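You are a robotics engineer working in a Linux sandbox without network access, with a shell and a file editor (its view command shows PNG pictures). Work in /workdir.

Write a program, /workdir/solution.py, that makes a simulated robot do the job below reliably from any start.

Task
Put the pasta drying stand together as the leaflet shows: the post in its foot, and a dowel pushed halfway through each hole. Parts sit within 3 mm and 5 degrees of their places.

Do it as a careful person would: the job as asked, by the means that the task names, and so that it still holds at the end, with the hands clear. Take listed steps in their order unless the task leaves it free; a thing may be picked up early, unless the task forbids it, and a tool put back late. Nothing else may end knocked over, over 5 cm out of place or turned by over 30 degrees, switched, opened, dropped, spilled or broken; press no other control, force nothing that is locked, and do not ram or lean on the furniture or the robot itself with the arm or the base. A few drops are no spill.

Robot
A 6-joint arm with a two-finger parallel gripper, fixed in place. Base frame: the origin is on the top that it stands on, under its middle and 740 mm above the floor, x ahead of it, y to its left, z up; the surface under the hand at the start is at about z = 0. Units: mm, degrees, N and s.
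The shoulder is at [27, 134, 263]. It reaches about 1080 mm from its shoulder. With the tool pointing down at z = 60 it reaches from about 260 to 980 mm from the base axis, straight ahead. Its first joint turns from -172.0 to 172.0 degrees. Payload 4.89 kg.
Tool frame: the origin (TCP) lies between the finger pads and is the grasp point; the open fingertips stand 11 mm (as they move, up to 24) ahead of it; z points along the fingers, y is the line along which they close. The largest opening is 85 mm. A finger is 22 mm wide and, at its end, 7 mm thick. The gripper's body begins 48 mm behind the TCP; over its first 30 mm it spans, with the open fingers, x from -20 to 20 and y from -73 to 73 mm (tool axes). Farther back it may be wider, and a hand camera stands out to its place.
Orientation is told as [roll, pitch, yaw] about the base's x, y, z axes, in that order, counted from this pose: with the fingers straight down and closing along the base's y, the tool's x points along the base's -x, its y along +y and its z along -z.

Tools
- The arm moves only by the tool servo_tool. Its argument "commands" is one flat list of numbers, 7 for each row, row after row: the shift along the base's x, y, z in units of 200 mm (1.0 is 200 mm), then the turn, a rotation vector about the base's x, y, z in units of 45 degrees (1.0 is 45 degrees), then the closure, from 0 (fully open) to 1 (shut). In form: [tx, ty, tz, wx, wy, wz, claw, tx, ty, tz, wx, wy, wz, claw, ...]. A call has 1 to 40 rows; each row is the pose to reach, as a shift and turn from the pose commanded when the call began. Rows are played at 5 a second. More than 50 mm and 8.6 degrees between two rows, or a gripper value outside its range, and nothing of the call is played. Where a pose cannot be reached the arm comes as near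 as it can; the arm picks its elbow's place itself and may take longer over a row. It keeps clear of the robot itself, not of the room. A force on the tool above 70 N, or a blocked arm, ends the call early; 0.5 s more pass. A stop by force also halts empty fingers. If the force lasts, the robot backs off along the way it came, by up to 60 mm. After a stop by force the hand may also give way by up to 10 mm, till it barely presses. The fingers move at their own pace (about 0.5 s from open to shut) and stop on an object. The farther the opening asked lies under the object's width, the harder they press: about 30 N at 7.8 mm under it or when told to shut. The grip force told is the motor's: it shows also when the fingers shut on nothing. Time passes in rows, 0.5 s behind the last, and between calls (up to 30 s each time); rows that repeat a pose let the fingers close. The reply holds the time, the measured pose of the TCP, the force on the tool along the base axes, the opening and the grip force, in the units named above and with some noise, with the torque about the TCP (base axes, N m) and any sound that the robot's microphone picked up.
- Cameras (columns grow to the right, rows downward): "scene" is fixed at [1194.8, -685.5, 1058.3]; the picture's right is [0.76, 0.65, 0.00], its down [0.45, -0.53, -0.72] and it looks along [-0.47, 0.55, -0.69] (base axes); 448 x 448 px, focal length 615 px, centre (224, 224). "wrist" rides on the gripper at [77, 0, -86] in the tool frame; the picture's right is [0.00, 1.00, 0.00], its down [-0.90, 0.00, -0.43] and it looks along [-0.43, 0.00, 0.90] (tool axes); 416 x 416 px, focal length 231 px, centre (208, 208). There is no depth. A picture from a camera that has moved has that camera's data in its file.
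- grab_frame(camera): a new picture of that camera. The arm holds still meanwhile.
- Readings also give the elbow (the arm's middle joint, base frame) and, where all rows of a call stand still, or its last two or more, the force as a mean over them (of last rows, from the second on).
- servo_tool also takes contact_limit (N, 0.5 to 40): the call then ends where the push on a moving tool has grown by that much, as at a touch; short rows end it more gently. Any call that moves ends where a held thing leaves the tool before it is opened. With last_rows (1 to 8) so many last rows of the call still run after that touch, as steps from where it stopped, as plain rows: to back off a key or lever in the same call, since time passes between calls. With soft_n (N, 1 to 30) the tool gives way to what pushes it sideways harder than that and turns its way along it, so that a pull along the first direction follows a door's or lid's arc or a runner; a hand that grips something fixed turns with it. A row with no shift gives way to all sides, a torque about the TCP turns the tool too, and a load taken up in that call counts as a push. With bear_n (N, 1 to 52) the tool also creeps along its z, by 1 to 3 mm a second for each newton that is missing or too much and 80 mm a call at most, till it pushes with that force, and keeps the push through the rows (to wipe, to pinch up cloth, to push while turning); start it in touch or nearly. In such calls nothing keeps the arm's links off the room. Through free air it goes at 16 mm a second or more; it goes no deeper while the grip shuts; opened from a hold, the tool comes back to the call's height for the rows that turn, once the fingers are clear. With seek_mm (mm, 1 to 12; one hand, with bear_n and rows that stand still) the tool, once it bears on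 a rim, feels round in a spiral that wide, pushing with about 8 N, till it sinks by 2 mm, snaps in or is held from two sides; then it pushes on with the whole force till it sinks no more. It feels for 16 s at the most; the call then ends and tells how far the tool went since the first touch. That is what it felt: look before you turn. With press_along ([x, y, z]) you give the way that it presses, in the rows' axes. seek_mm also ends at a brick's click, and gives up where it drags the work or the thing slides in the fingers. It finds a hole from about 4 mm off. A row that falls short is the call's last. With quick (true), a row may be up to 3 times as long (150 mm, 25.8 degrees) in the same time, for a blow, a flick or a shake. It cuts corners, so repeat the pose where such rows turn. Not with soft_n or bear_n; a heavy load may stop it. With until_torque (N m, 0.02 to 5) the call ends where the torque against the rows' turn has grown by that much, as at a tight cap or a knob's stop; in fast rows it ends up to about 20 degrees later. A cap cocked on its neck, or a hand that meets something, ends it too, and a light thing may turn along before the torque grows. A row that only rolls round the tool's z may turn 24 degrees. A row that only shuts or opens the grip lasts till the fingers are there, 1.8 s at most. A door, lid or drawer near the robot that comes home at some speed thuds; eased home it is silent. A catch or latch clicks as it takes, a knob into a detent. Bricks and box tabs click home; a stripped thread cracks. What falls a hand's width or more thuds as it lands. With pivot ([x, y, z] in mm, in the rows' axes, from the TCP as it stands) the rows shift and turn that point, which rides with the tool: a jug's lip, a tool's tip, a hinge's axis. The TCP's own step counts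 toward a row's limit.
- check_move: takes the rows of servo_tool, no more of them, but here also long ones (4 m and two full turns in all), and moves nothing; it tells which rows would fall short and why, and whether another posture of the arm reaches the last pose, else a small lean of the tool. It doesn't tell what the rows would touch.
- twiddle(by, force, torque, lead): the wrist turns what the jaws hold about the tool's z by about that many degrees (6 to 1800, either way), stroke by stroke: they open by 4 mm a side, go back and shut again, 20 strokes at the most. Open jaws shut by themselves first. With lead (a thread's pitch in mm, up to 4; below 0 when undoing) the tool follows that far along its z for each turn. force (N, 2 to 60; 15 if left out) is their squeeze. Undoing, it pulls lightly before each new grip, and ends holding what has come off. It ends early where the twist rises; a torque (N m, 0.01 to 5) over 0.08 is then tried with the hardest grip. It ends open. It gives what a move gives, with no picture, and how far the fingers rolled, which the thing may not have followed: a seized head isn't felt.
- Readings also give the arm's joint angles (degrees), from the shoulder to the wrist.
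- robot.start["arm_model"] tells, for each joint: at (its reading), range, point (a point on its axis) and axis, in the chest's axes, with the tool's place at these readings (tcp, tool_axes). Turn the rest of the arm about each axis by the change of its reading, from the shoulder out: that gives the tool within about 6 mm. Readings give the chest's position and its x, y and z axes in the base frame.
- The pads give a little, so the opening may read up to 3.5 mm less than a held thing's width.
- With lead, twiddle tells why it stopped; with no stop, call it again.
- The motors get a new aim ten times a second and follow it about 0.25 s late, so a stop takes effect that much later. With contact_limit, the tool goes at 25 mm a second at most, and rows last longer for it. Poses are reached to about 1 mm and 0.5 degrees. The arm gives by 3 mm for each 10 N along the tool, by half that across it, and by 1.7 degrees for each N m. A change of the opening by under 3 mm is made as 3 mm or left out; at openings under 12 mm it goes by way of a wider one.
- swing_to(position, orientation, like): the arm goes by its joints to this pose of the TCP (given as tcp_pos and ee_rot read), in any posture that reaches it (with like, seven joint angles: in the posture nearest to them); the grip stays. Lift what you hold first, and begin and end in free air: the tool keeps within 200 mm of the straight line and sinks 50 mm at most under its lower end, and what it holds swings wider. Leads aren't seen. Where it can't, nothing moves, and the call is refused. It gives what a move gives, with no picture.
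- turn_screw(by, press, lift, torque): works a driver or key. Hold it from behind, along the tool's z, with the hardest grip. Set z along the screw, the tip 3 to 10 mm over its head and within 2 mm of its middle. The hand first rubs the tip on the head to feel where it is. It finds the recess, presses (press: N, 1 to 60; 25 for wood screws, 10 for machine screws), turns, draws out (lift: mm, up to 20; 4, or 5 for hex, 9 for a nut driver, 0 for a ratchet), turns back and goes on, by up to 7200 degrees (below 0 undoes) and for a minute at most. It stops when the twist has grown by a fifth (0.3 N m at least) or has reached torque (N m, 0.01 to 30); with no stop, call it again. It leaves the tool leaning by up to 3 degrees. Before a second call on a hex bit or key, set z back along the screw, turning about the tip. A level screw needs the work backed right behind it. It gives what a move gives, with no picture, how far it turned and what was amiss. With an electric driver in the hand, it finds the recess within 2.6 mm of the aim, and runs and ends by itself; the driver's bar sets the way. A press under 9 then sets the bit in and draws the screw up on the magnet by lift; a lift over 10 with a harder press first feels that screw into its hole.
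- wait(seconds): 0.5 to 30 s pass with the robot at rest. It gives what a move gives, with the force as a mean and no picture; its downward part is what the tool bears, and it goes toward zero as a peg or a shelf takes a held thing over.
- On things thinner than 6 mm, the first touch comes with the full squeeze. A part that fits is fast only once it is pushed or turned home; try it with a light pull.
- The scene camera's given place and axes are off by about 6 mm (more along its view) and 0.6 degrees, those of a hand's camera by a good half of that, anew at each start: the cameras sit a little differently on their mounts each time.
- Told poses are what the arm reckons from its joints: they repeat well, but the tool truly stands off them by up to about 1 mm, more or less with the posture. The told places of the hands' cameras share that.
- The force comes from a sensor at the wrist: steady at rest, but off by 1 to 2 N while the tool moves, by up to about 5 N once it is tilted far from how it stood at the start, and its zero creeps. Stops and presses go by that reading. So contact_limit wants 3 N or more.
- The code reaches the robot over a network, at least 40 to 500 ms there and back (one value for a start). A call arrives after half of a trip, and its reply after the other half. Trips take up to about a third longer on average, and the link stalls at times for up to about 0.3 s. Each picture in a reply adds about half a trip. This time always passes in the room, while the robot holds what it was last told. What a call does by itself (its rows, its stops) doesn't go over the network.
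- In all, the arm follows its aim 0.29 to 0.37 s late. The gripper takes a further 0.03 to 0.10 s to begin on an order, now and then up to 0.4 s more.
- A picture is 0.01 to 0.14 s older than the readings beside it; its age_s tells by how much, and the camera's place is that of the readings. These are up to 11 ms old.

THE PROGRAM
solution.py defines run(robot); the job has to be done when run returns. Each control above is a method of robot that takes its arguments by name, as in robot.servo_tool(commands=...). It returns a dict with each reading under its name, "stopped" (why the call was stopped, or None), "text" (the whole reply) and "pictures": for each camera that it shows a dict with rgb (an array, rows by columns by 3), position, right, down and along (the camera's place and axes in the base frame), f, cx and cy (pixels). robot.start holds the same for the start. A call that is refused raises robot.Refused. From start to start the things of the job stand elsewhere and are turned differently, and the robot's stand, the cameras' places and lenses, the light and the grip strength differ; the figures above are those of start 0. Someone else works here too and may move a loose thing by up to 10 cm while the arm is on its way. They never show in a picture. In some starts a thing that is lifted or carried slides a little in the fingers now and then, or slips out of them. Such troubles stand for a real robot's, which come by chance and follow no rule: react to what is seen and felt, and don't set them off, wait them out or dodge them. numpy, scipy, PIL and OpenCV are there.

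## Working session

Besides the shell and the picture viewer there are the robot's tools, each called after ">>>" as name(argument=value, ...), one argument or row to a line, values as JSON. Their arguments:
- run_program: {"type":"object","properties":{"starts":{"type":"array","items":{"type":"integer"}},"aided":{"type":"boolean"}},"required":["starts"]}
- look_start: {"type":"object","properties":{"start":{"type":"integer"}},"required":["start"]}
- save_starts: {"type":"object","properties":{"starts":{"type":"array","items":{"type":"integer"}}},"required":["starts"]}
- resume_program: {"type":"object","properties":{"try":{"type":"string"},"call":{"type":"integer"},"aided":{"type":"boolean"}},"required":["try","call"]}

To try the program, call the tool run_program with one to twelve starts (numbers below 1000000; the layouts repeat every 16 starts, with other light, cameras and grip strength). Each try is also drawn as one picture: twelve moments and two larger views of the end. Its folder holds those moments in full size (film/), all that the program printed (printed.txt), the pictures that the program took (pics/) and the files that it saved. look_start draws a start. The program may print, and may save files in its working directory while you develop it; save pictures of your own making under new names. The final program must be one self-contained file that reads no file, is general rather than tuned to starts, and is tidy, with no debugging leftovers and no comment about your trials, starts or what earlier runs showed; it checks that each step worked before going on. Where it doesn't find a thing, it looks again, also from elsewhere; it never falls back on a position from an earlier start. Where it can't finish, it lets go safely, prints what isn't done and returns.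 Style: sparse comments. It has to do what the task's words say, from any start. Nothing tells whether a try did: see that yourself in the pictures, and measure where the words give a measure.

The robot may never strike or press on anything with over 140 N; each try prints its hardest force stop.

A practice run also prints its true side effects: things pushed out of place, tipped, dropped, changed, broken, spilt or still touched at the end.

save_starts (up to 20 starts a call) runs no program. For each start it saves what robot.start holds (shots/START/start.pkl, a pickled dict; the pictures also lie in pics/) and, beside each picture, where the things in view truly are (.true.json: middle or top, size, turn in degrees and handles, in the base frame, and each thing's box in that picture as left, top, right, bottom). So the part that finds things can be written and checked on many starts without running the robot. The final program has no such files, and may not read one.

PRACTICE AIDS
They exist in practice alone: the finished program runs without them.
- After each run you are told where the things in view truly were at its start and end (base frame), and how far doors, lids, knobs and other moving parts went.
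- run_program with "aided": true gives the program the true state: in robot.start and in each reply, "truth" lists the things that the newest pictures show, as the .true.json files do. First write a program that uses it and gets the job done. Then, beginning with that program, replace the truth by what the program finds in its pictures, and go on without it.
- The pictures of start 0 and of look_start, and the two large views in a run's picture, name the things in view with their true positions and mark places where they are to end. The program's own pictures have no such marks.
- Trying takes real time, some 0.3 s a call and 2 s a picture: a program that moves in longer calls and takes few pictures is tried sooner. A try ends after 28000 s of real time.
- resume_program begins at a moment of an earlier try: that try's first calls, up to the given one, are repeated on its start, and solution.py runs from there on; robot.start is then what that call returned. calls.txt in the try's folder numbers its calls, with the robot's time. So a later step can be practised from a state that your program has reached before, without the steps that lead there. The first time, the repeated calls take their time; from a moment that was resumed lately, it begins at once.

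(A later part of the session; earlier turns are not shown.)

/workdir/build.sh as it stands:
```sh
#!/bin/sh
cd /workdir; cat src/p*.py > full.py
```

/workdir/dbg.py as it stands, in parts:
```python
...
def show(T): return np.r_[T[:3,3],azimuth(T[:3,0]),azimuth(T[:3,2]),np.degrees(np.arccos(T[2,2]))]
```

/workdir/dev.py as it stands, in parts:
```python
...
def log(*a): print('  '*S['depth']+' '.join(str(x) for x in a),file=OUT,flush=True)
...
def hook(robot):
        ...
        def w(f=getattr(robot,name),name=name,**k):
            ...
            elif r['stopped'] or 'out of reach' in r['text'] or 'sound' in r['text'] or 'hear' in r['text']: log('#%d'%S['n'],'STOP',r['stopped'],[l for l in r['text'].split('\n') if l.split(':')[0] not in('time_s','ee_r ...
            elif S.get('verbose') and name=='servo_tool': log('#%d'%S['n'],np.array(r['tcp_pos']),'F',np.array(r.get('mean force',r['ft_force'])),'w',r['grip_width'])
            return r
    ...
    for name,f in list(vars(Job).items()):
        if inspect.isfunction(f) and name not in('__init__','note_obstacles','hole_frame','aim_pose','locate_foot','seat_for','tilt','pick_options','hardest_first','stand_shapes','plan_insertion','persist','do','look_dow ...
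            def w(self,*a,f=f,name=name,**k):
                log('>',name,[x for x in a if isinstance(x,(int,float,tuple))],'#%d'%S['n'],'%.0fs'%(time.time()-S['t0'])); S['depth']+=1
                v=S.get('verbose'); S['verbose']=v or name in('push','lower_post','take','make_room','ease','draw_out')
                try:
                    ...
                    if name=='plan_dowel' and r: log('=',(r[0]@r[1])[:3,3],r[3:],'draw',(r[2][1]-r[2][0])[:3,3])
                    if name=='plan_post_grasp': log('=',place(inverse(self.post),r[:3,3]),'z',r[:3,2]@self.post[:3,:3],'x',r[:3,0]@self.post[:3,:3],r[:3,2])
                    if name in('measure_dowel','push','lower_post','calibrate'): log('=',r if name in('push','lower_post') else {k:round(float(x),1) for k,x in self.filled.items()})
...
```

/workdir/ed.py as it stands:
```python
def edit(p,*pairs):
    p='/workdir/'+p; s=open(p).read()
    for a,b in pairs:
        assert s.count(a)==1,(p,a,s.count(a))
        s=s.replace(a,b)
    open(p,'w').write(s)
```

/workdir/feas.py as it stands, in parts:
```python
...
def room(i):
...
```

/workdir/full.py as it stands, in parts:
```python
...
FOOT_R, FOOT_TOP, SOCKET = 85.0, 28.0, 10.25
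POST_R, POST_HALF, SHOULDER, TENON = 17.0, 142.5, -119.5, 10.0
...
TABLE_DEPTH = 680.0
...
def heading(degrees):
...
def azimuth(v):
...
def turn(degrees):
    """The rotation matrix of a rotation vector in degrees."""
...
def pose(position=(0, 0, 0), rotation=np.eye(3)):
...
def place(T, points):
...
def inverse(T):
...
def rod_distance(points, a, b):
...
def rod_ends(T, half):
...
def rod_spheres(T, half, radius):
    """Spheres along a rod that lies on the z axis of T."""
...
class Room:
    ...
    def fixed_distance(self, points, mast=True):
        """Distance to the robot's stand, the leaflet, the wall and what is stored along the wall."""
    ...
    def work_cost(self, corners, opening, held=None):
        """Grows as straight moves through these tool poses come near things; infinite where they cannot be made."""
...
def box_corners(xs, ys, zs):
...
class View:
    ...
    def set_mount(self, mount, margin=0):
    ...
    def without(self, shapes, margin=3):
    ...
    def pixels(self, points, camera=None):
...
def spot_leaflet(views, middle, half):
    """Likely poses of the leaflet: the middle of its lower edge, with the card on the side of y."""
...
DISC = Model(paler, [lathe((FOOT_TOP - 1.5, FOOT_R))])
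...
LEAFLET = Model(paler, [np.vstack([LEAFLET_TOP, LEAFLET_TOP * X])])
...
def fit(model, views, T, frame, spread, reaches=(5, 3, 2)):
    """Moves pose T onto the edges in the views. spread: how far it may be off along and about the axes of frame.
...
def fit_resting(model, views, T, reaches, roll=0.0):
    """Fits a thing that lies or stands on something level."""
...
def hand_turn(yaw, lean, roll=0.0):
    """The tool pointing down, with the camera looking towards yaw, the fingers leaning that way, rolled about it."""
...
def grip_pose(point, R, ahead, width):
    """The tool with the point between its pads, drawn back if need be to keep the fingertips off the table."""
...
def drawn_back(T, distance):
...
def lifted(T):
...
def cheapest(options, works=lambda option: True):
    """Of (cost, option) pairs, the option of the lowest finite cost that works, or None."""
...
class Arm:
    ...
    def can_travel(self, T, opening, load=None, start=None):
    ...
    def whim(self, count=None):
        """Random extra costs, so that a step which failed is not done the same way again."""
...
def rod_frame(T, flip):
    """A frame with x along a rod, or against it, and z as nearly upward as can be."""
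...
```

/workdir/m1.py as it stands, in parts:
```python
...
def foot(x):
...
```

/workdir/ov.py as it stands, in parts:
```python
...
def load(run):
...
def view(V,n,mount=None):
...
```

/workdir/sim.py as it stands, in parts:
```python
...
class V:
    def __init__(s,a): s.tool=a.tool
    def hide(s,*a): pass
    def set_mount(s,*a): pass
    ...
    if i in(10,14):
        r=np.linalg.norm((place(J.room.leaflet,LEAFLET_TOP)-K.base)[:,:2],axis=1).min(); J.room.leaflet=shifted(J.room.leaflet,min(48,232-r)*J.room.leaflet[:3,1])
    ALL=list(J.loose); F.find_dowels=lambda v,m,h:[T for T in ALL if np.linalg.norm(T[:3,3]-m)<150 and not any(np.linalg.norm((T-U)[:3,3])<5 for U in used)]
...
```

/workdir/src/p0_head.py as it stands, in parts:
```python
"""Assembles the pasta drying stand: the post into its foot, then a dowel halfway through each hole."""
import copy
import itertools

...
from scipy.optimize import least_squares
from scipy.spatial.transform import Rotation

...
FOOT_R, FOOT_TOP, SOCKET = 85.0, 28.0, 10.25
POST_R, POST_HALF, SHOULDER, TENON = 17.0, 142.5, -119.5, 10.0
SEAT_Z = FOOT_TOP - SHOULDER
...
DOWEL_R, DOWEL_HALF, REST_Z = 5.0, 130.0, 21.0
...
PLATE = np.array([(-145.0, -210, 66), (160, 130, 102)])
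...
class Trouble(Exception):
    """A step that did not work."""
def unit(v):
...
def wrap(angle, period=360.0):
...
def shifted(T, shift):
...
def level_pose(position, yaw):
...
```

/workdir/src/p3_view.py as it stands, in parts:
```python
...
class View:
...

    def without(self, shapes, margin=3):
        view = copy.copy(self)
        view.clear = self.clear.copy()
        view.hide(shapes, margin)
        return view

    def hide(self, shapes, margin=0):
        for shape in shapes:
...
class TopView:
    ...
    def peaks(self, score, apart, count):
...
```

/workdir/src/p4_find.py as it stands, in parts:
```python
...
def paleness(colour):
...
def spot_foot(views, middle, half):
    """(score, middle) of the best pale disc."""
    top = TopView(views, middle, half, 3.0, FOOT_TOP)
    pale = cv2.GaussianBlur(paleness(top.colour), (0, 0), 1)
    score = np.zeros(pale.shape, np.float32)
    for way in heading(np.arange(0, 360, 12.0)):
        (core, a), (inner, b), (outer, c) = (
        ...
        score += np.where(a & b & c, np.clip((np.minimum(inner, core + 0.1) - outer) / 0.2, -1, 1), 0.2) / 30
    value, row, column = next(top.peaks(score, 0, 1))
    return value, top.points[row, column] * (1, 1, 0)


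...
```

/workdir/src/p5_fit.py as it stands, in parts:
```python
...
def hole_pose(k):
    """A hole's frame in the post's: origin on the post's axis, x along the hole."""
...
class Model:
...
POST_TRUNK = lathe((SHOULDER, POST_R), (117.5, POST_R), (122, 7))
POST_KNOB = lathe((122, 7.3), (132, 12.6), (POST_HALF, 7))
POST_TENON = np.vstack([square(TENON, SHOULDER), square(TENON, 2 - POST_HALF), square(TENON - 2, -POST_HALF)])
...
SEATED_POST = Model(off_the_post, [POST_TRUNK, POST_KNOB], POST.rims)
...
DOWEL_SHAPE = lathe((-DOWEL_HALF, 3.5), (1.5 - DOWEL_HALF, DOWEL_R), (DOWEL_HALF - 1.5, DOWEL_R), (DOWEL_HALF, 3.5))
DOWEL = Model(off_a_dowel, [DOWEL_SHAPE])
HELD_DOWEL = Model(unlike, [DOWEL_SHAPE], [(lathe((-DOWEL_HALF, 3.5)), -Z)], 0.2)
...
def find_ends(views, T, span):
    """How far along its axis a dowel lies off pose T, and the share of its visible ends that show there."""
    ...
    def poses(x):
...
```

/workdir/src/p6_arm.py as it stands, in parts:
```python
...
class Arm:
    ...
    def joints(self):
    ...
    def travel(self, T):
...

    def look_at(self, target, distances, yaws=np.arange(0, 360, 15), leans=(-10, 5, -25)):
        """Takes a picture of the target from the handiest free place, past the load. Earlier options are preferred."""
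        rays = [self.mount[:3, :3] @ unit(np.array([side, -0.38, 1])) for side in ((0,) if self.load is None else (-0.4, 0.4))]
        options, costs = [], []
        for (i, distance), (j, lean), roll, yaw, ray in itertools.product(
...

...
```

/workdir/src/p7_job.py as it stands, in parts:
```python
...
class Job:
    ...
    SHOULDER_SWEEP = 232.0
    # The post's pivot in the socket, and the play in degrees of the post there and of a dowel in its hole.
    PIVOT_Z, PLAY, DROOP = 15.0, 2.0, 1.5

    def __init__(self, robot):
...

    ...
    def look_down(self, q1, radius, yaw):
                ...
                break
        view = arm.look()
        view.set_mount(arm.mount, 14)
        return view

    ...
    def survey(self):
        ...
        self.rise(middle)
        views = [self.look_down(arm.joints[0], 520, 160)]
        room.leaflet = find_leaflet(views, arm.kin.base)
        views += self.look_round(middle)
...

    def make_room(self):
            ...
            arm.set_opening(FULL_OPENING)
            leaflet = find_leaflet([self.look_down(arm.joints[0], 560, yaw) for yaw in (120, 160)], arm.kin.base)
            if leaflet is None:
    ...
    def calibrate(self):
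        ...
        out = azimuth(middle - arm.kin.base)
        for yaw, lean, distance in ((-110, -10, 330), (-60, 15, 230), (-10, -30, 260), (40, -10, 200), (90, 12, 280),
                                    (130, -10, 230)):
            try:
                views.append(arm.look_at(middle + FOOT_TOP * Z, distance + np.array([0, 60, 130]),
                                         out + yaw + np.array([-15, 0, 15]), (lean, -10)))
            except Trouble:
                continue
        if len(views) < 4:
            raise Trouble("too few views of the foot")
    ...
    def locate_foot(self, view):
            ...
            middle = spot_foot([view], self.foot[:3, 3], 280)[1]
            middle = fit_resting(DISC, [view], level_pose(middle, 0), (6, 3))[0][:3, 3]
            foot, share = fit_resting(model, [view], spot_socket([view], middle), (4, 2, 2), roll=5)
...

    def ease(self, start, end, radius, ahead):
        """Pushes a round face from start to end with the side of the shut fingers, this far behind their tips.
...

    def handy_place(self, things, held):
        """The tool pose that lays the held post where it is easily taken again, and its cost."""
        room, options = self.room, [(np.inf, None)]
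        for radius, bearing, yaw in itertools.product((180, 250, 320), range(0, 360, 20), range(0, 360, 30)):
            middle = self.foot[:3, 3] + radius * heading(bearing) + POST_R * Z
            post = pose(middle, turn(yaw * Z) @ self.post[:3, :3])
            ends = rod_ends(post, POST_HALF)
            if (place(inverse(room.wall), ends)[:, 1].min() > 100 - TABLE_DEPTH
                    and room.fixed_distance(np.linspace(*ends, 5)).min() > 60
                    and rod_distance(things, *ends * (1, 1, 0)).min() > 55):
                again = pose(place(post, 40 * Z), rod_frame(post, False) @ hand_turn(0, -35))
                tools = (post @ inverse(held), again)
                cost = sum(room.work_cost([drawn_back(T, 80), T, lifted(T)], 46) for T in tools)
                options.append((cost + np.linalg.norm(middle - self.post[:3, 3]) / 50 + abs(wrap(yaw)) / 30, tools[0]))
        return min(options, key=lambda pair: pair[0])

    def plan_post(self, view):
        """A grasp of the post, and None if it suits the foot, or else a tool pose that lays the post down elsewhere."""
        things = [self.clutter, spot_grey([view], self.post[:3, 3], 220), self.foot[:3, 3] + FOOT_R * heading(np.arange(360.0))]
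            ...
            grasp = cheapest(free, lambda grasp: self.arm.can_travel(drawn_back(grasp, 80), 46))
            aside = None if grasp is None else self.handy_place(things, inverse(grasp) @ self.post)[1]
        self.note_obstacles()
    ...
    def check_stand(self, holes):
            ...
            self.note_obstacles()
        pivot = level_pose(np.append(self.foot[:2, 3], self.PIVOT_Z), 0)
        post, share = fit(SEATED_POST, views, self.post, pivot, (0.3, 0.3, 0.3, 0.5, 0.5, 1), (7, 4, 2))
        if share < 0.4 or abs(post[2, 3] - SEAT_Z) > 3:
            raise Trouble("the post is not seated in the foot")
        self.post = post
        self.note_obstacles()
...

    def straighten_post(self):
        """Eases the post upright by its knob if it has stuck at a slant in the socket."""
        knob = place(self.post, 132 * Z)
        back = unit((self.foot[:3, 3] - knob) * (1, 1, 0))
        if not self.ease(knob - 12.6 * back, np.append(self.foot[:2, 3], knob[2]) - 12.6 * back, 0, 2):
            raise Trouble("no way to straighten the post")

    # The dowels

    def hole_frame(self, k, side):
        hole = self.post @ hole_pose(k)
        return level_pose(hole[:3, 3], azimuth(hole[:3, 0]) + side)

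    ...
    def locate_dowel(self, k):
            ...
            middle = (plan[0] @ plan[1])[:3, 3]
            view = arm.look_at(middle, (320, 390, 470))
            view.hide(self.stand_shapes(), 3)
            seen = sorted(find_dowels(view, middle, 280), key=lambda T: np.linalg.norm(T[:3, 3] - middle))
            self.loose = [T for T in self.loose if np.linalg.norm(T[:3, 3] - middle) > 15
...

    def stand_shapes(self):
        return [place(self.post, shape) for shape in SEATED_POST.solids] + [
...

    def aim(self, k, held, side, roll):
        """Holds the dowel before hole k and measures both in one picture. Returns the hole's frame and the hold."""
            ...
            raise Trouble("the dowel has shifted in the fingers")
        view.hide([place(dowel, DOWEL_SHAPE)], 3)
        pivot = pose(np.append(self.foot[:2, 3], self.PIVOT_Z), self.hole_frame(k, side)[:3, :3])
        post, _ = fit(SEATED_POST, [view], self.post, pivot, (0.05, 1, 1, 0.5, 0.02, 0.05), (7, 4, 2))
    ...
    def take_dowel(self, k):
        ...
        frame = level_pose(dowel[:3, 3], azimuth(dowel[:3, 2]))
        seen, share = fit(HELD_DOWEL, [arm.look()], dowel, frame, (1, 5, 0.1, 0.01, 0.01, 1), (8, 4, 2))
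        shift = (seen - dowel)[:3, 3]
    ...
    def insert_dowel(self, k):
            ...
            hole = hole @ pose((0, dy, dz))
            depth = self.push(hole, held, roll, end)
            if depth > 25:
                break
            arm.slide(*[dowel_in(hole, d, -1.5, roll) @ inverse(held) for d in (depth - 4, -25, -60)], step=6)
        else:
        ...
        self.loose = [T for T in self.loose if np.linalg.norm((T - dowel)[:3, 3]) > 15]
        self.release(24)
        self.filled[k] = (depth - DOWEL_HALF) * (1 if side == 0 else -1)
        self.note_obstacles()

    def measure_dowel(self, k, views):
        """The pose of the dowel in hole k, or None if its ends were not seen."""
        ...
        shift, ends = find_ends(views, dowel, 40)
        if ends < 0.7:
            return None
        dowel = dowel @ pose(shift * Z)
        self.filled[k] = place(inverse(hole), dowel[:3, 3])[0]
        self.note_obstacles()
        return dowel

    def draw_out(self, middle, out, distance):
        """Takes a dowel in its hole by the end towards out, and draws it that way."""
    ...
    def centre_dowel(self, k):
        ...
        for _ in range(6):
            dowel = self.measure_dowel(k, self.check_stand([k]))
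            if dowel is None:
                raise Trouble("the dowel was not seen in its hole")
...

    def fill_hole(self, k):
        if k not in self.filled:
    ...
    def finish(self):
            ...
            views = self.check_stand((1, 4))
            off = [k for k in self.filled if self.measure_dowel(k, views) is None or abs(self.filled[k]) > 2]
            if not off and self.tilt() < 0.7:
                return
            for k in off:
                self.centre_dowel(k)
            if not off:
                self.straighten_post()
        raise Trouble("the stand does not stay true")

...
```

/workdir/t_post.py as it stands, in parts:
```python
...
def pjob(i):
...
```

```bash
cd /workdir && cat > t_d.py <<'EOF'
from t_post import *
J=pjob(9); room=J.room; things=np.vstack([J.clutter,J.foot[:3,3]+FOOT_R*heading(np.arange(360.))]+[np.linspace(*rod_ends(T,130),60) for T in J.loose])*(1,1,0)
room.rods=[]; n=np.zeros(4,int)
for radius,bearing,yaw in itertools.product((180,250,320),range(0,360,20),range(0,360,30)):
    middle=J.foot[:3,3]+radius*heading(bearing)+POST_R*Z; post=pose(middle,turn(yaw*Z)@J.post[:3,:3]); ends=rod_ends(post,POST_HALF)
    c=(place(inverse(room.wall),ends)[:,1].min()>100-TABLE_DEPTH,room.fixed_distance(np.linspace(*ends,5)).min(),rod_distance(things,*ends*(1,1,0)).min())
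    n+=[c[0],c[1]>60,c[2]>55,c[0] and c[1]>60 and c[2]>55]
    if c[0] and min(c[1:])>25:
        T=pose(place(post,40*Z),rod_frame(post,False)@hand_turn(0,-35))
        print(middle,azimuth(post[:3,2]).round(),np.round(c[1:]),room.work_cost([drawn_back(T,80),T,lifted(T)],46))
print(n)
EOF
timeout 200 python t_d.py | tail -40
```

```text
[ -91.9 -616.5   17. ] 148.0 [ 29. 112.] inf
[ -91.9 -616.5   17. ] -62.0 [ 29. 163.] inf
[ -91.9 -616.5   17. ] -32.0 [ 29. 112.] 13.78247490118364
[ -48.5 -691.7   17. ] 118.0 [ 35. 149.] inf
[ -48.5 -691.7   17. ] -62.0 [ 35. 149.] 10.945156967255876
[  18.  -747.5   17. ] 118.0 [64. 74.] inf
[  18.  -747.5   17. ] -92.0 [64. 56.] inf
[  18.  -747.5   17. ] -62.0 [64. 74.] inf
[  18.  -747.5   17. ] 88.0 [64. 56.] 10.850877342660368
[  99.6 -777.2   17. ] -92.0 [127.  26.] inf
[  99.6 -777.2   17. ] 88.0 [127.  26.] inf
[  87.4 -215.9   17. ] -122.0 [49. 33.] inf
[  87.4 -215.9   17. ] -92.0 [49. 62.] 10.850877342660425
[  87.4 -215.9   17. ] 58.0 [49. 33.] inf
[  87.4 -215.9   17. ] 88.0 [49. 62.] inf
[ -17.  -253.9   17. ] 118.0 [49. 93.] inf
[ -17.  -253.9   17. ] 148.0 [49. 67.] inf
[ -17.  -253.9   17. ] 178.0 [64. 53.] inf
[ -17.  -253.9   17. ] -152.0 [49. 77.] inf
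[ -17.  -253.9   17. ] -122.0 [49. 95.] inf
[ -17.  -253.9   17. ] -92.0 [49. 71.] inf
[ -17.  -253.9   17. ] -62.0 [49. 93.] 14.084336360485793
[ -17.  -253.9   17. ] -32.0 [49. 67.] 10.85087734266051
[ -17.  -253.9   17. ] -2.0 [64. 53.] inf
[ -17.  -253.9   17. ] 28.0 [49. 77.] inf
[ -17.  -253.9   17. ] 58.0 [49. 95.] inf
[ -17.  -253.9   17. ] 88.0 [49. 71.] inf
[-102.1 -325.3   17. ] 118.0 [ 55. 110.] inf
[-102.1 -325.3   17. ] -122.0 [ 49. 164.] inf
[-102.1 -325.3   17. ] -92.0 [ 49. 154.] inf
[-102.1 -325.3   17. ] -62.0 [ 55. 110.] inf
[-102.1 -325.3   17. ] 58.0 [ 49. 164.] inf
[-102.1 -325.3   17. ] 88.0 [ 49. 154.] inf
[-157.7 -421.6   17. ] -92.0 [ 57. 219.] inf
[-157.7 -421.6   17. ] 88.0 [ 57. 219.] inf
[  87.4 -846.1   17. ] 118.0 [104.  34.] 10.850877342660652
[  87.4 -846.1   17. ] -92.0 [104.  70.] inf
[  87.4 -846.1   17. ] -62.0 [104.  34.] inf
[  87.4 -846.1   17. ] 88.0 [104.  70.] inf
[324 410 214  28]
```

```bash
cd /workdir && python - <<'EOF'
p='src/p7_job.py'; s=open(p).read()
a=s.index('    def handy_place('); b=s.index('    def plan_post(')
s=s[:a]+'''    def handy_place(self, things, held):
        """A tool pose that lays the held post on free table, where it is easily taken again, or None."""
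        room, options = self.room, []
        steps, near = np.arange(-360, 361, 30), cKDTree(things[:, :2])
        for x, y, yaw in itertools.product(steps, steps, range(0, 360, 20)):
            post = pose(self.foot[:3, 3] + (x, y, POST_R), turn(yaw * Z) @ self.post[:3, :3])
            axis = np.linspace(*rod_ends(post, POST_HALF), 15)
            gap = near.query(axis[:, :2], distance_upper_bound=70)[0].min()
            if (gap > 38 and place(inverse(room.wall), axis)[:, 1].min() > 100 - TABLE_DEPTH
                    and room.fixed_distance(np.vstack([axis, axis + 30 * Z])).min() > 38):
                again = [grip_pose(place(post, 30 * Z), rod_frame(post, False) @ hand_turn(0, lean), 8, 2 * POST_R)
                         for lean in (-35, -12)]
                costs = [room.work_cost([drawn_back(T, 80), T, lifted(T)], 46) for T in [post @ inverse(held)] + again]
                cost = costs[0] + min(costs[1], costs[2] + 8) + max(0, 60 - gap) + np.hypot(x, y) / 50 + abs(wrap(yaw)) / 30
                options.append((cost + self.arm.whim(), post @ inverse(held)))
        return cheapest(options, lambda T: self.arm.can_travel(lifted(T), 34, rod_spheres(held, POST_HALF, POST_R)))

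'''+s[b:]
s=s.replace("self.handy_place(things, inverse(grasp) @ self.post)[1]","self.handy_place(things, inverse(grasp) @ self.post)")
open(p,'w').write(s)
from ed import edit
edit('src/p0_head.py',('from scipy.spatial.transform','from scipy.spatial import cKDTree\nfrom scipy.spatial.transform'))
EOF
./build.sh; timeout 300 python t_post.py 7 9
```

```text
7 [  1.5  12.2 -30. ] z [ 22.  -6. -67.] x [-0.9 -0.  -0.4] q [-40.3  36.4 149.1 207.2  97.9   0.9] seat inf 2.5s ('ASIDE', array([765., -13.,  17.]), np.float64(35.99999999999999))
9 [-1.4 11.6 10.2] z [ 40.   5. -49.] x [ 0.8 -0.1  0.6] q [-107.1   35.8  117.4  126.2  121.4  -34.9] seat inf 3.9s ('ASIDE', array([  23., -741.,   17.]), np.float64(-82.00000000000001))
```

```bash
cd /workdir && cat > pushes.py <<'EOF'
import sys,re,numpy as np
for run in sys.argv[1:]:
    L=open(run+'/out.txt').read().split('\n')
    for i,l in enumerate(L):
        if '> push' in l:
            P=[];Fo=[]
            for m in L[i+1:]:
                g=re.match(r'\s*#\d+ \[(.*?)\] F \[(.*?)\]',m)
                if m.strip().startswith('='): break
                if g: P.append(np.array(g[1].split(),float)); Fo.append(np.array(g[2].split(),float))
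            P=np.array(P); Fo=np.array(Fo)-Fo[0]; u=(P[min(3,len(P)-1)]-P[0])*(1,1,0); u/=np.linalg.norm(u)+1e-9
            print(run[-11:],l.strip(),m.strip(),'z %.0f'%P[0,2]); 
            for n,v in(('Fx',u),('Fy',np.cross((0,0,1),u)),('Fz',(0,0,1))): print('    ',n,' '.join('%4.1f'%x for x in Fo@v))
EOF
python pushes.py runs/023_start65 runs/021_start48 | grep -v Fy | cut -c1-150; grep -h -A1 "fit HELD_DOWEL" runs/021_start48/out.txt | grep "fit" | cut -c1-120 | head -20
```

```text
023_start65 > push [-24, 85] #80 169s = 85 z 145
     Fx  0.0 -0.6  0.3 -0.0  0.0  0.1  0.1 -0.2  0.3  0.0  0.0  0.8
     Fz  0.0  0.7  0.1  0.1 -0.2  0.4  0.1  1.1  0.5  0.3  0.1 -0.2
023_start65 > push [0, 130.0] #215 413s = 130.0 z 173
     Fx  0.0 -0.7 -0.5 -0.4 -0.2 -0.3 -0.6 -0.4 -0.3 -0.2  0.1 -0.5 -0.2 -0.8  0.0
     Fz  0.0  0.1 -0.5  0.0 -0.6 -0.5 -0.2 -0.3 -0.3 -0.5 -0.1 -1.0 -1.0 -1.1 -1.0
023_start65 > push [0, 85] #248 472s = 85 z 196
     Fx  0.0  0.4  0.2  0.3 -0.0 -0.1  0.2  0.2 -0.1  0.1 -0.0  0.5
     Fz  0.0  0.1  0.2  0.3 -0.6 -0.8 -0.7 -0.5 -0.4 -0.5  0.1 -0.1
023_start65 > push [0, 130.0] #316 610s = 130.0 z 222
     Fx  0.0  0.3  0.5 -0.6 -0.4 -0.7 -0.5 -0.8 -0.5 -0.5 -0.8 -1.1 -0.4 -0.7  0.4
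     Fz  0.0 -0.6 -0.1 -0.2 -0.6 -0.6 -0.3 -0.5 -0.2 -0.7 -0.4 -0.3 -0.9  0.0 -0.3
023_start65 > push [0, 130.0] #349 679s = 130.0 z 246
     Fx  0.0 -0.7 -0.6 -0.5 -0.9 -0.6 -0.5  0.3 -0.2 -0.5 -0.9 -0.0 -1.0 -0.1 -0.3
     Fz  0.0  0.3 -0.1 -0.2 -0.2 -0.4  0.1 -0.8 -0.1  0.2 -0.2 -0.3 -0.2  0.1  0.4
023_start65 > push [12, 130.0] #385 753s = 130.0 z 270
     Fx  0.0  0.1  0.4  0.1 -0.2  0.0 -0.1  0.1 -0.7 -1.3  2.7 -1.4  0.9 -0.9 -1.2  2.7 -0.8 -0.9 -1.2 -2.1  2.4 -1.7  1.7 -0.9 -1.3  1.4 -0.9  0.5
     Fz  0.0 -0.3 -0.8 -0.9 -0.8 -0.7 -0.1 -0.6 -1.8 -1.3 -1.9 -1.1 -4.1 -1.5 -2.3 -3.0 -1.4 -1.5 -2.1 -0.3 -1.3 -0.5 -1.6 -2.7 -2.4 -2.1 -1.7 -1.6
021_start48 > push [0, 0, -24, 130.0] #70 134s = 130.0 z 149
     Fx  0.0  0.3  0.0 -0.3 -0.2  0.3 -0.8 -0.3  0.0 -0.1 -0.3 -0.5 -0.6  0.9
     Fz  0.0 -0.1  0.6 -0.1 -0.4 -0.1 -0.7  0.0  0.2  0.0 -0.5 -0.3  0.5 -0.1
021_start48 > push [0, 0, np.float64(116.48098507043596), 130.0] #93 175s = 130.0 z 146
     Fx  0.0 -0.6 -0.2
     Fz  0.0 -0.3  0.2
021_start48 > push [0, 12, np.float64(117.57300513483938), 130.0] #106 200s = 130.0 z 145
     Fx  0.0 -0.1 -0.3
     Fz  0.0  1.1  1.4
021_start48 > push [0, 12, np.float64(128.77458539761074), 130.0] #118 218s = 130.0 z 145
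     Fx  0.0 -0.5  0.1
     Fz  0.0  1.0  1.3
021_start48 > push [1, 24, -24, 130.0] #170 322s = 130.0 z 172
     Fx  0.0 -0.1 -0.6  0.0 -0.7 -0.4 -0.4 -0.3 -0.2 -0.3  0.0 -0.1 -0.8 -0.8  0.6
     Fz  0.0  0.3  1.0  0.5 -0.1 -0.2 -0.3 -0.5 -0.1 -0.3 -0.3 -0.5  0.7 -0.2 -0.3
021_start48 > push [2, 0, -24, 130.0] #203 382s = 130.0 z 197
     Fx  0.0  0.2  0.5  0.1 -0.2 -0.1  0.0  0.3  0.0  0.2 -0.1  0.1  0.3  0.5  0.5
     Fz  0.0  0.0  0.0  0.0 -0.1  1.2  0.0 -0.1 -0.1  0.1 -0.3 -0.4  0.2  0.0  0.3
021_start48 > push [2, 0, np.float64(126.49423288589793), 130.0] #227 430s = 130.0 z 194
     Fx  0.0 -0.9 -0.4
     Fz  0.0  0.5  0.1
```

```bash
cd /workdir && cat > t_d.py <<'EOF'
from ov import *
for run,ns in(('runs/023_start58',(5,1)),('runs/015_start42',None),('runs/016_start46',None)):
    try: d,V=load(run)
    except Exception as e: print(run,e); continue
    for n in ns or list(V)[:2]:
        v=view(V,n)
        if v.tool is not None: v.set_mount(V[n][1],14)
        print(run,n,[(t['centre'],t['yaw']) for t in v.truth if t['name']=='leaflet'])
        for T in spot_leaflet([v],np.array([60,0,263.]),800):
            R,s=fit(LEAFLET,[v],T,T,(40,15,.1,.1,.1,4),(14,7,4,2)); print('  ',show(T)[[0,1,3]],show(R)[[0,1,3]],round(s,2))
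EOF
python t_d.py
```

```text
runs/023_start58 5 [([372.0, 115.0, 133.0], -3.0)]
   [350. 175. 174.] [340.19 175.75 176.54] 0.29
   [375. 310.   3.] [308.82 309.49  -0.2 ] 0.49
   [150. 185. 180.] [143.68 187.25 176.7 ] 0.37
   [530. 300.  -9.] [553.98 298.81  -6.59] 0.16
   [595. 300.  -9.] [599.35 294.35  -6.26] 0.17
runs/023_start58 1 [([372.0, 115.0, 133.0], -3.0)]
   [380.   0.   0.] [360.16  -1.07  -2.93] 0.54
   [700. 125.  42.] [709.77 125.37  43.66] 0.2
   [655.  85.  39.] [704.16 119.42  43.64] 0.2
   [445.   0.   0.] [472.34  -6.26  -3.17] 0.4
   [855. 240.  33.] [846.39 226.52  28.44] 0.2
runs/015_start42 not enough values to unpack (expected 5, got 4)
runs/016_start46 not enough values to unpack (expected 5, got 4)
```

```bash
cd /workdir && python - <<'EOF'
from ed import edit
p='src/p7_job.py'; s=open(p).read()
def cut(s,a,b,new):
    i=s.index(a); j=s.index(b,i); return s[:i]+new+s[j:]
s=cut(s,'    def ease(self','    # The post\n','')
s=cut(s,'    def straighten_post(self):','    # The dowels','''    def straighten_post(self):
        """Sets a post that has stuck at a slant upright, by shutting the fingers on its knob over the foot's middle."""
        arm, options = self.arm, []
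        for flip, lean in itertools.product((90, -90), (0, 15, -15, 30, -30)):
            R = hand_turn(azimuth(self.post[:3, 2]) + flip, lean)
            grasp = pose(np.append(self.foot[:2, 3], SEAT_Z + KNOB) - 16 * R[:, 2], R)
            way = [drawn_back(grasp, 45), grasp]
            options.append((self.room.work_cost(way, 60) + abs(lean) / 2 + arm.whim(), way))
        self.grip_in_place(options, 60)
        self.release(60)

''')
s=s.replace('''    # The post

''','''    def grip_in_place(self, options, opening):
        """Shuts the fingers at the end of the cheapest way, which begins with two poses. Returns that way."""
        arm = self.arm
        way = cheapest(options, lambda way: arm.can_travel(way[0], opening))
        if way is None:
            raise Trouble("no way to reach it")
        arm.set_opening(opening)
        arm.travel(way[0])
        if not arm.slide(way[1], step=5, contact_limit=3):
            raise Trouble("the fingers met something")
        arm.set_opening(0)
        return way

    # The post

''')
s=cut(s,'    def stand_shapes(self):','    def aim(self','''    def dowel_shapes(self):
        return [place(self.post @ dowel_in(hole_pose(k), DOWEL_HALF + offset), DOWEL_SHAPE) for k, offset in self.filled.items()]

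    def look_past_stand(self, view):
        return view.without([place(self.post, shape) for shape in SEATED_POST.solids] + self.dowel_shapes()
                            + [box_corners(*np.linspace(*PLATE, 6).T)], 4)

    def push(self, hole, held, roll, depth, end):
        """Slides the held dowel through the hole in short steps, giving way where it binds. Returns the depth reached.
        The post leans with the dowel's drag, so the dowel dips as much and overshoots by the post's play."""
        arm, sense = self.arm, np.sign(end - depth)
        stop = end + sense * (hole[2, 3] - self.PIVOT_Z) * np.radians(self.PLAY)
        slants = [(self.PLAY, 0), (self.PLAY, 0), (3.2, 0), (0.8, 0), (self.PLAY, 1.8), (self.PLAY, -1.8)]

        def tool(depth, pitch, yaw):
            return dowel_in(hole, depth, sense * pitch, roll, yaw) @ inverse(held)

        zero = arm.force()
        arm.slide(tool(depth, *slants[0]), step=4)
        while depth != stop:
            step = 10 if depth < 30 else 16
            ahead = stop if abs(stop - depth) <= step + 2 else depth + sense * step
            free = arm.slide(tool(ahead, *slants[0]), step=step / 2)
            if arm.width < 5:
                return depth
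            felt = (arm.force() - zero) @ hole[:3, :3]
            if depth > 0:
                hole = hole @ pose((0, 0.8, 0.8) * np.clip(felt - np.clip(felt, -0.4, 0.4), -1, 1))
            if free and -sense * felt[0] < force_limit(hole[2, 3]):
                depth = ahead
                continue
            if depth < -5 or len(slants) == 1:
                arm.slide(tool(depth, *slants[0]), step=5)
                return depth
            slants.pop(0)
            arm.slide(tool(depth, *slants[0]), step=4)
        arm.slide(tool(end, 0, slants[0][1]), step=4)
        return end

''')
s=cut(s,'    def draw_out(self','    def fill_hole(','''    def shift_dowel(self, k):
        """Takes the dowel in hole k by one end and slides it to the middle."""
        options, nearest = [], 95 if k < max(self.filled) else 55
        for side, lean, tip, roll in itertools.product((0, 180), (20, 5), (240, 215, 190), (0, 12, -12, 24, -24)):
            hole, off = self.hole_frame(k, side), self.filled[k] * (1 if side == 0 else -1)
            held, depth = dowel_hold(lean, tip), DOWEL_HALF + off
            grasp = dowel_in(hole, depth, self.droop(off), roll) @ inverse(held)
            end = dowel_in(hole, DOWEL_HALF, 0, roll) @ inverse(held)
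            if tip - max(depth, DOWEL_HALF) > nearest:
                cost = self.room.work_cost([drawn_back(grasp, 50), grasp, end, drawn_back(end, 50)], 24)
                cost += abs(roll) / 2 + (240 - tip) / 10 + 3 * (off > 0) + self.arm.whim()
                options.append((cost, (drawn_back(grasp, 50), grasp, (hole, held, roll, depth), side)))
        *_, slide, side = self.grip_in_place(options, 24)
        if self.arm.width < 5:
            raise Trouble("the fingers closed on nothing")
        self.leave_dowel(k, side, self.push(*slide, DOWEL_HALF))

    def centre_dowel(self, k):
        for _ in range(5):
            self.measure_dowel(k, self.check_stand([k]))
            if abs(self.filled[k]) < 1.3:
                return
            self.shift_dowel(k)
        raise Trouble("the dowel does not stay centred")

''')
s=cut(s,'    def measure_dowel(self','    def shift_dowel(','''    def leave_dowel(self, k, side, depth):
        self.release(24)
        self.filled[k] = (depth - DOWEL_HALF) * (1 if side == 0 else -1)
        self.note_obstacles()

    def droop(self, offset):
        return self.DROOP * np.sign(offset) * (abs(offset) > POST_R)

    def measure_dowel(self, k, views):
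        """Learns how far off the middle the dowel in hole k sits."""
        hole = self.post @ hole_pose(k)
        guess = dowel_in(shifted(hole, -0.3 * Z), DOWEL_HALF + self.filled[k], self.droop(self.filled[k]))
        dowel = fit(DOWEL, views, guess, hole, (0.01, 0.1, 0.1, 0.01, 0.05, 1), (5, 3, 2))[0]
        shift, ends = find_ends(views, dowel, 40)
        if ends < 0.7:
            raise Trouble("the dowel was not seen in its hole")
        self.filled[k] = place(inverse(hole) @ dowel, shift * Z)[0]
        self.note_obstacles()

''')
open(p,'w').write(s)
edit(p,('''        self.release(24)
        self.filled[k] = (depth - DOWEL_HALF) * (1 if side == 0 else -1)
        self.note_obstacles()

    def leave_dowel''','''        self.leave_dowel(k, side, depth)

    def leave_dowel'''),
('''            depth = self.push(hole, held, roll, end)
            if depth > 25:
                break
''','''            arm.slide(dowel_in(hole, -24, self.PLAY, roll) @ inverse(held), step=12)
            depth = self.push(hole, held, roll, -24, end)
            if depth > 25:
                break
            if arm.width < 5:
                raise Trouble("the dowel slipped out of the fingers")
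'''),
('''            view = arm.look_at(middle, (320, 390, 470))
            view.hide(self.stand_shapes(), 3)
''','''            view = self.look_past_stand(arm.look_at(middle, (320, 390, 470)))
'''),
('''        seen, share = fit(HELD_DOWEL, [arm.look()], dowel, frame,''','''        view = arm.look()
        seen, share = fit(HELD_DOWEL, [view], dowel, frame,'''),
('''        view.hide([place(dowel, DOWEL_SHAPE)], 3)
''','''        view.hide([place(dowel, DOWEL_SHAPE)], 3)
'''),
('''        post, share = fit(SEATED_POST, views, self.post, pivot, (0.3, 0.3, 0.3, 0.5, 0.5, 1), (7, 4, 2))
''','''        bare = [view.without(self.dowel_shapes()) for view in views]
        post, share = fit(SEATED_POST, bare, self.post, pivot, (0.3, 0.3, 0.3, 0.5, 0.5, 1), (7, 4, 2))
'''),
('''            off = [k for k in self.filled if self.measure_dowel(k, views) is None or abs(self.filled[k]) > 2]
            if not off and self.tilt() < 0.7:
                return
            for k in off:
                self.centre_dowel(k)
            if not off:
                self.straighten_post()
''','''            if self.tilt() > 0.7:
                self.straighten_post()
                continue
            off = [k for k in self.filled if not self.measure_dowel(k, views) or abs(self.filled[k]) > 2]
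            if not off:
                return
            for k in off:
                self.centre_dowel(k)
'''),
('''        """Learns how far off the middle the dowel in hole k sits."""''','''        """Learns how far off the middle the dowel in hole k sits; False if its ends were not seen."""'''),
('''        if ends < 0.7:
            raise Trouble("the dowel was not seen in its hole")
        self.filled[k] = place(inverse(hole) @ dowel, shift * Z)[0]
        self.note_obstacles()
''','''        if ends > 0.7:
            self.filled[k] = place(inverse(hole) @ dowel, shift * Z)[0]
            self.note_obstacles()
        return ends > 0.7
'''),
('''            self.measure_dowel(k, self.check_stand([k]))
''','''            if not self.measure_dowel(k, self.check_stand([k])):
                raise Trouble("the dowel was not seen in its hole")
'''),
('''        views = [self.look_down(arm.joints[0], 520, 160)]
''','''        views = [self.look_down(arm.joints[0], radius, yaw) for radius, yaw in ((470, 95), (560, 150))]
'''),
('''[self.look_down(arm.joints[0], 560, yaw) for yaw in (120, 160)]''','''[self.look_down(arm.joints[0], 520, yaw) for yaw in (95, 150)]'''),
('''        for yaw, lean, distance in ((-110, -10, 330), (-60, 15, 230), (-10, -30, 260), (40, -10, 200), (90, 12, 280),
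                                    (130, -10, 230)):
''','''        for yaw, lean, distance, spot in ((-110, -10, 330, (0, 0.25)), (-80, 0, 300, (0.5, -0.3)), (-50, 15, 230, (0, -0.4)),
                                          (-10, -30, 300, (-0.5, -0.3)), (30, -10, 200, (0, -0.4)), (60, -20, 300, (0.5, -0.4)),
                                          (100, 12, 300, (-0.5, -0.3)), (130, -25, 320, (0, 0.25))):
'''),
('''(lean, -10)))''','''(lean, -10), spot))'''),
('''        if len(views) < 4:''','''        if len(views) < 5:'''))
edit('src/p6_arm.py',('''leans=(-10, 5, -25)):
        """Takes a picture of the target from the handiest free place, past the load. Earlier options are preferred."""
        rays = [self.mount[:3, :3] @ unit(np.array([side, -0.38, 1])) for side in ((0,) if self.load is None else (-0.4, 0.4))]
''','''leans=(-10, 5, -25), spot=(0, -0.38)):
        """Takes a picture from the handiest free place, with the target at that spot in it or else beside the load.
        Earlier distances and leans are preferred."""
        sides = spot[:1] if self.load is None else (-0.4, 0.4)
        rays = [self.mount[:3, :3] @ unit(np.array([side, spot[1], 1])) for side in sides]
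'''))
edit('src/p0_head.py',('POST_R, POST_HALF, SHOULDER, TENON = 17.0, 142.5, -119.5, 10.0','POST_R, POST_HALF, SHOULDER, KNOB, TENON = 17.0, 142.5, -119.5, 132.0, 10.0'))
edit('src/p5_fit.py',('(132, 12.6)','(KNOB, 12.6)'))
edit('src/p4_find.py',('''    pale = cv2.GaussianBlur(paleness(top.colour), (0, 0), 1)
''','''    pale = cv2.GaussianBlur(paleness(top.colour), (0, 0), 1)
    pale = cv2.morphologyEx(pale, cv2.MORPH_OPEN, cv2.getStructuringElement(cv2.MORPH_ELLIPSE, (11, 11)))
'''))
s=open('dev.py').read()
s=s.replace("'ease','draw_out'","'grip_in_place'").replace("'stand_shapes'","'dowel_shapes','look_past_stand','droop','post_grasps'").replace("if name=='plan_post_grasp': log('=',place(inverse(self.post),r[:3,3]),'z',r[:3,2]@self.post[:3,:3],'x',r[:3,0]@self.post[:3,:3],r[:3,2])","if name=='plan_post': log('=',place(inverse(self.post),r[0][:3,3]),'z',r[0][:3,2]@self.post[:3,:3],r[0][:3,2],'aside',r[1] is not None)")
s=s.replace("'F',np.array(r.get('mean force',r['ft_force'])),'w',r['grip_width'])","'F',np.array(r.get('mean force',r['ft_force'])),'w',r['grip_width'],'T',r['ft_torque'])")
open('dev.py','w').write(s)
EOF
./build.sh; cat > t_d.py <<'EOF'
from ov import *
for run in('runs/023_start65','runs/023_start58'):
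    d,V=load(run); bad=0
    for n in V:
        v=view(V,n); t=[t for t in v.truth or [] if t['name']=='round foot']
        if not t: continue
        c=np.array([*t[0]['centre'][:2],0]); uv=v.pixels(c)
        if v.tool is not None and not(40<uv[0]<376 and 30<uv[1]<230 and v.opening>80): continue
        s,m=spot_foot([v],c+(40,30,0),280 if v.tool is not None else 700); e=np.linalg.norm(m-c)
        print('%d:%.2f/%.0f'%(n,s,e),end=' ')
    print()
d,V=load('runs/023_start65')
for f in d['fits']:
    if f[0]=='SEATED_POST' and f[8][0]=='check_stand' and f[1][0]>230:
        vs=[view(V,n) for n in f[1]]; K=sum(f[1][0]>x for x in(92,230,260,330,365))
        sh=[place(f[2]@dowel_in(hole_pose(k),130),DOWEL_SHAPE) for k in range(K)]
        R,s=fit(SEATED_POST,[v.without(sh) for v in vs],f[2],f[3],f[4],f[5]); print(f[1],'%.2f -> %.2f'%(f[7],s),show(f[6]),show(R))
EOF
python t_d.py; sed -i 's/    def hide(s,\*a): pass/    def hide(s,*a): pass\n    def without(s,*a): return s/' sim.py
```

```text
1:1.00/9 4:1.00/8 7:1.00/8 9:1.00/6 11:1.00/1 13:1.00/3 15:1.00/3 17:0.89/5 19:1.00/2 21:0.71/8 23:1.00/5 25:0.91/8 49:0.82/8 51:0.80/8 97:0.88/6 107:0.85/7 117:0.89/6 127:0.86/7 137:0.86/7 147:0.86/7 159:0.86/7 170:0.86/8 180:0.85/7 190:0.83/5 200:0.88/2 235:0.87/3 265:0.81/8 278:0.77/5 288:0.80/5 291:0.79/5 302:0.55/3 336:0.83/3 369:0.86/8 372:0.71/8 418:0.40/4 
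1:1.00/33 5:1.00/6 8:1.00/6 10:1.00/10 12:1.00/8 14:1.00/8 15:1.00/33 19:1.00/8 22:1.00/8 24:1.00/6 26:1.00/8 28:1.00/8 30:1.00/6 32:0.95/8 34:1.00/8 36:1.00/6 38:1.00/6 40:1.00/5 43:0.81/5 62:0.86/3 64:0.76/6 
[235] 0.95 -> 0.20 [ 338.97 -353.64  147.47  143.5   -85.09    0.43] [ 338.99 -352.93  147.49  143.59  -77.73    0.18]
[265] 0.60 -> 0.00 [ 338.24 -353.1   147.47  143.54 -137.85    0.4 ] [ 338.95 -352.4   147.5   143.5     0.      0.  ]
[278] 0.56 -> 0.00 [ 336.17 -353.67  147.46  143.5   167.62    0.62] [ 337.62 -353.99  147.5   143.54    0.      0.  ]
[288] 0.20 -> 0.00 [ 336.05 -353.49  147.47  143.46  163.83    0.68] [ 337.62 -353.99  147.5   143.5     0.      0.  ]
[291] 0.59 -> 0.00 [ 336.58 -353.81  147.45  143.48  171.31    0.44] [ 337.62 -353.99  147.5   143.5     0.      0.  ]
[302] 0.45 -> 0.00 [ 337.32 -354.51  147.46  143.49 -123.8     0.19] [ 337.62 -353.99  147.5   143.48    0.      0.  ]
[336] 0.45 -> 0.00 [ 336.79 -354.44  147.47  143.47 -149.4     0.37] [ 337.62 -353.99  147.5   143.49    0.      0.  ]
[369] 0.40 -> 0.00 [ 336.86 -354.15  147.48  143.47 -166.97    0.31] [ 337.62 -353.99  147.5   143.47    0.      0.  ]
[372] 0.56 -> 0.00 [ 337.58 -354.66  147.45  143.48  -95.23    0.28] [ 337.62 -353.99  147.5   143.47    0.      0.  ]
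```

```bash
cd /workdir && python - <<'EOF'
from ed import edit
edit('src/p7_job.py',('''        pivot = level_pose(np.append(self.foot[:2, 3], self.PIVOT_Z), 0)
        bare = [view.without(self.dowel_shapes()) for view in views]
        post, share = fit(SEATED_POST, bare, self.post, pivot, (0.3, 0.3, 0.3, 0.5, 0.5, 1), (7, 4, 2))
        if share < 0.4 or abs(post[2, 3] - SEAT_Z) > 3:
''','''        self.foot = fit_resting(DISC, views, self.foot, (3, 2))[0]
        post = level_pose(np.append(self.foot[:2, 3], SEAT_Z), azimuth(self.post[:3, 0]))
        pivot = level_pose(np.append(self.foot[:2, 3], self.PIVOT_Z), 0)
        post, share = fit(SEATED_POST, views, post, pivot, (0.3, 0.3, 0.3, 0.5, 0.5, 1), (7, 4, 2))
        if share < (0.1 if self.filled else 0.4) or abs(post[2, 3] - SEAT_Z) > 3:
'''),
('''level_pose(middle, 0), (6, 3))''','''level_pose(middle, 0), (10, 6, 3))'''),
('''        view = arm.look()
        seen, share = fit(HELD_DOWEL, [view], dowel, frame,''','''        seen, share = fit(HELD_DOWEL, [arm.look()], dowel, frame,'''),
('''    def look_past_stand(self, view):
        return view.without([place(self.post, shape) for shape in SEATED_POST.solids] + self.dowel_shapes()
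                            + [box_corners(*np.linspace(*PLATE, 6).T)], 4)

''',''),
('''    def dowel_shapes(self):
        return [place(self.post @ dowel_in(hole_pose(k), DOWEL_HALF + offset), DOWEL_SHAPE) for k, offset in self.filled.items()]
''','''    def screens(self):
        """The shapes that may hide a loose dowel."""
        shapes = [place(self.post @ dowel_in(hole_pose(k), DOWEL_HALF + off), DOWEL_SHAPE) for k, off in self.filled.items()]
        return shapes + [place(self.post, shape) for shape in SEATED_POST.solids] + [box_corners(*np.linspace(*PLATE, 6).T)]
'''),
('''            view = self.look_past_stand(arm.look_at(middle, (320, 390, 470)))
''','''            view = arm.look_at(middle, (320, 390, 470))
            view.hide(self.screens(), 4)
'''))
edit('src/p3_view.py',('''    def without(self, shapes, margin=3):
        view = copy.copy(self)
        view.clear = self.clear.copy()
        view.hide(shapes, margin)
        return view

''',''))
edit('src/p0_head.py',('import copy\n',''))
edit('src/p4_find.py',('''next(top.peaks(score, 0, 1))''','''next(top.peaks(cv2.GaussianBlur(score, (0, 0), 1.2), 0, 1))'''))
s=open('dev.py').read().replace("'dowel_shapes','look_past_stand'","'screens'"); open('dev.py','w').write(s)
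EOF
./build.sh; sed -i '/^d,V=load(.runs\/023_start65.)$/,$d' t_d.py; python t_d.py | cut -c1-420
sed -i "s/min(48,232-r)/{10:16,14:68}[i]/" sim.py
(timeout 500 python sim.py 0 1 2 3 4 5 6 7 > s1.txt 2>&1 &  timeout 500 python sim.py 8 9 10 11 12 13 14 15 > s2.txt 2>&1; wait); cat s1.txt s2.txt | grep -v "dowels done"
```

```text
1:0.96/10 4:0.97/3 7:0.97/3 9:0.98/4 11:0.98/7 13:0.98/4 15:0.97/5 17:0.84/1 19:0.97/3 21:0.68/4 23:0.94/4 25:0.81/4 49:0.73/3 51:0.68/5 97:0.82/4 107:0.78/3 117:0.81/3 127:0.79/3 137:0.78/3 147:0.77/3 159:0.78/3 170:0.80/1 180:0.78/1 190:0.75/1 200:0.81/1 235:0.79/3 265:0.73/4 278:0.69/1 288:0.70/4 291:0.69/1 302:0.46/188 336:0.74/5 369:0.74/5 372:0.59/4 418:0.34/3 
1:0.99/25 5:0.98/2 8:0.99/1 10:0.99/3 12:0.99/1 14:0.99/2 15:0.99/25 19:0.99/1 22:0.99/1 24:0.99/1 26:0.99/1 28:0.99/2 30:0.98/3 32:0.89/3 34:0.98/3 36:0.98/1 38:0.99/1 40:0.95/1 43:0.78/2 62:0.81/3 64:0.66/4 
L 0 (180, -12)/130 (180, 24)/130 (180, 0)/90 (180, 0)/90 (180, 0)/130 (180, 0)/130 rows 2840 19s
L 1 (0, 0)/35 (0, 0)/35 (0, 0)/35 (180, 0)/130 (180, 0)/130 (180, 0)/130 rows 2847 24s
d5: no loose dowel was found within reach
d5: no loose dowel was found within reach
d5: no loose dowel was found within reach
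L 2 (180, 0)/35 (0, 0)/90 (0, 0)/35 (0, 0)/90 (0, 0)/130 FAIL rows 3103 21s
L 3 (0, 0)/130 (0, 0)/130 (0, 0)/130 (0, 0)/130 (0, 0)/130 (180, 24)/130 rows 2754 19s
L 4 (180, 0)/35 (180, 0)/90 (180, 0)/35 (180, 0)/35 (180, 0)/130 (0, 0)/130 rows 2834 19s
L 5 (0, 0)/90 (180, 0)/130 (180, 0)/130 (0, 0)/90 (180, 0)/90 (180, 0)/90 rows 2994 27s
L 6 (180, 0)/130 (0, 0)/90 (0, 0)/35 (0, 0)/130 (0, 0)/35 (0, 0)/90 rows 2983 64s
L 7 (0, 0)/90 (180, 0)/35 (0, 0)/35 (180, 0)/130 (0, 0)/130 (180, 0)/130 rows 2924 25s
d5: no loose dowel was found within reach
d5: no loose dowel was found within reach
d5: no loose dowel was found within reach
L 8 (180, 0)/35 (180, 0)/130 (180, 0)/35 (180, 0)/130 (180, 0)/130 FAIL rows 3061 13s
L 9 (180, 0)/35 (0, 0)/90 (0, 0)/35 (0, 0)/35 (0, 0)/130 (0, 0)/130 rows 2975 23s
L 10 (180, 0)/130 (180, 0)/130 (180, -12)/130 (180, 0)/130 (0, 0)/130 (0, 0)/130 rows 2593 19s
L 11 (0, 0)/35 (0, 0)/35 (0, 0)/90 (0, 0)/130 (0, 0)/130 (0, -12)/130 rows 2912 15s
L 12 (180, 0)/90 (180, 0)/90 (180, 0)/130 (0, 0)/130 (0, 0)/130 (0, 0)/130 rows 2872 23s
L 13 (0, 0)/130 (0, 0)/130 (180, 0)/130 (0, 0)/130 (0, 0)/130 (180, 12)/130 rows 2726 25s
L 14 (0, 0)/90 (180, 0)/90 (0, 0)/90 (0, 0)/130 (0, 0)/130 (0, -24)/130 rows 2929 36s
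L 15 (0, 0)/90 (180, 0)/90 (180, 0)/90 (180, 0)/130 (0, 0)/130 (180, 0)/130 rows 2956 21s
```

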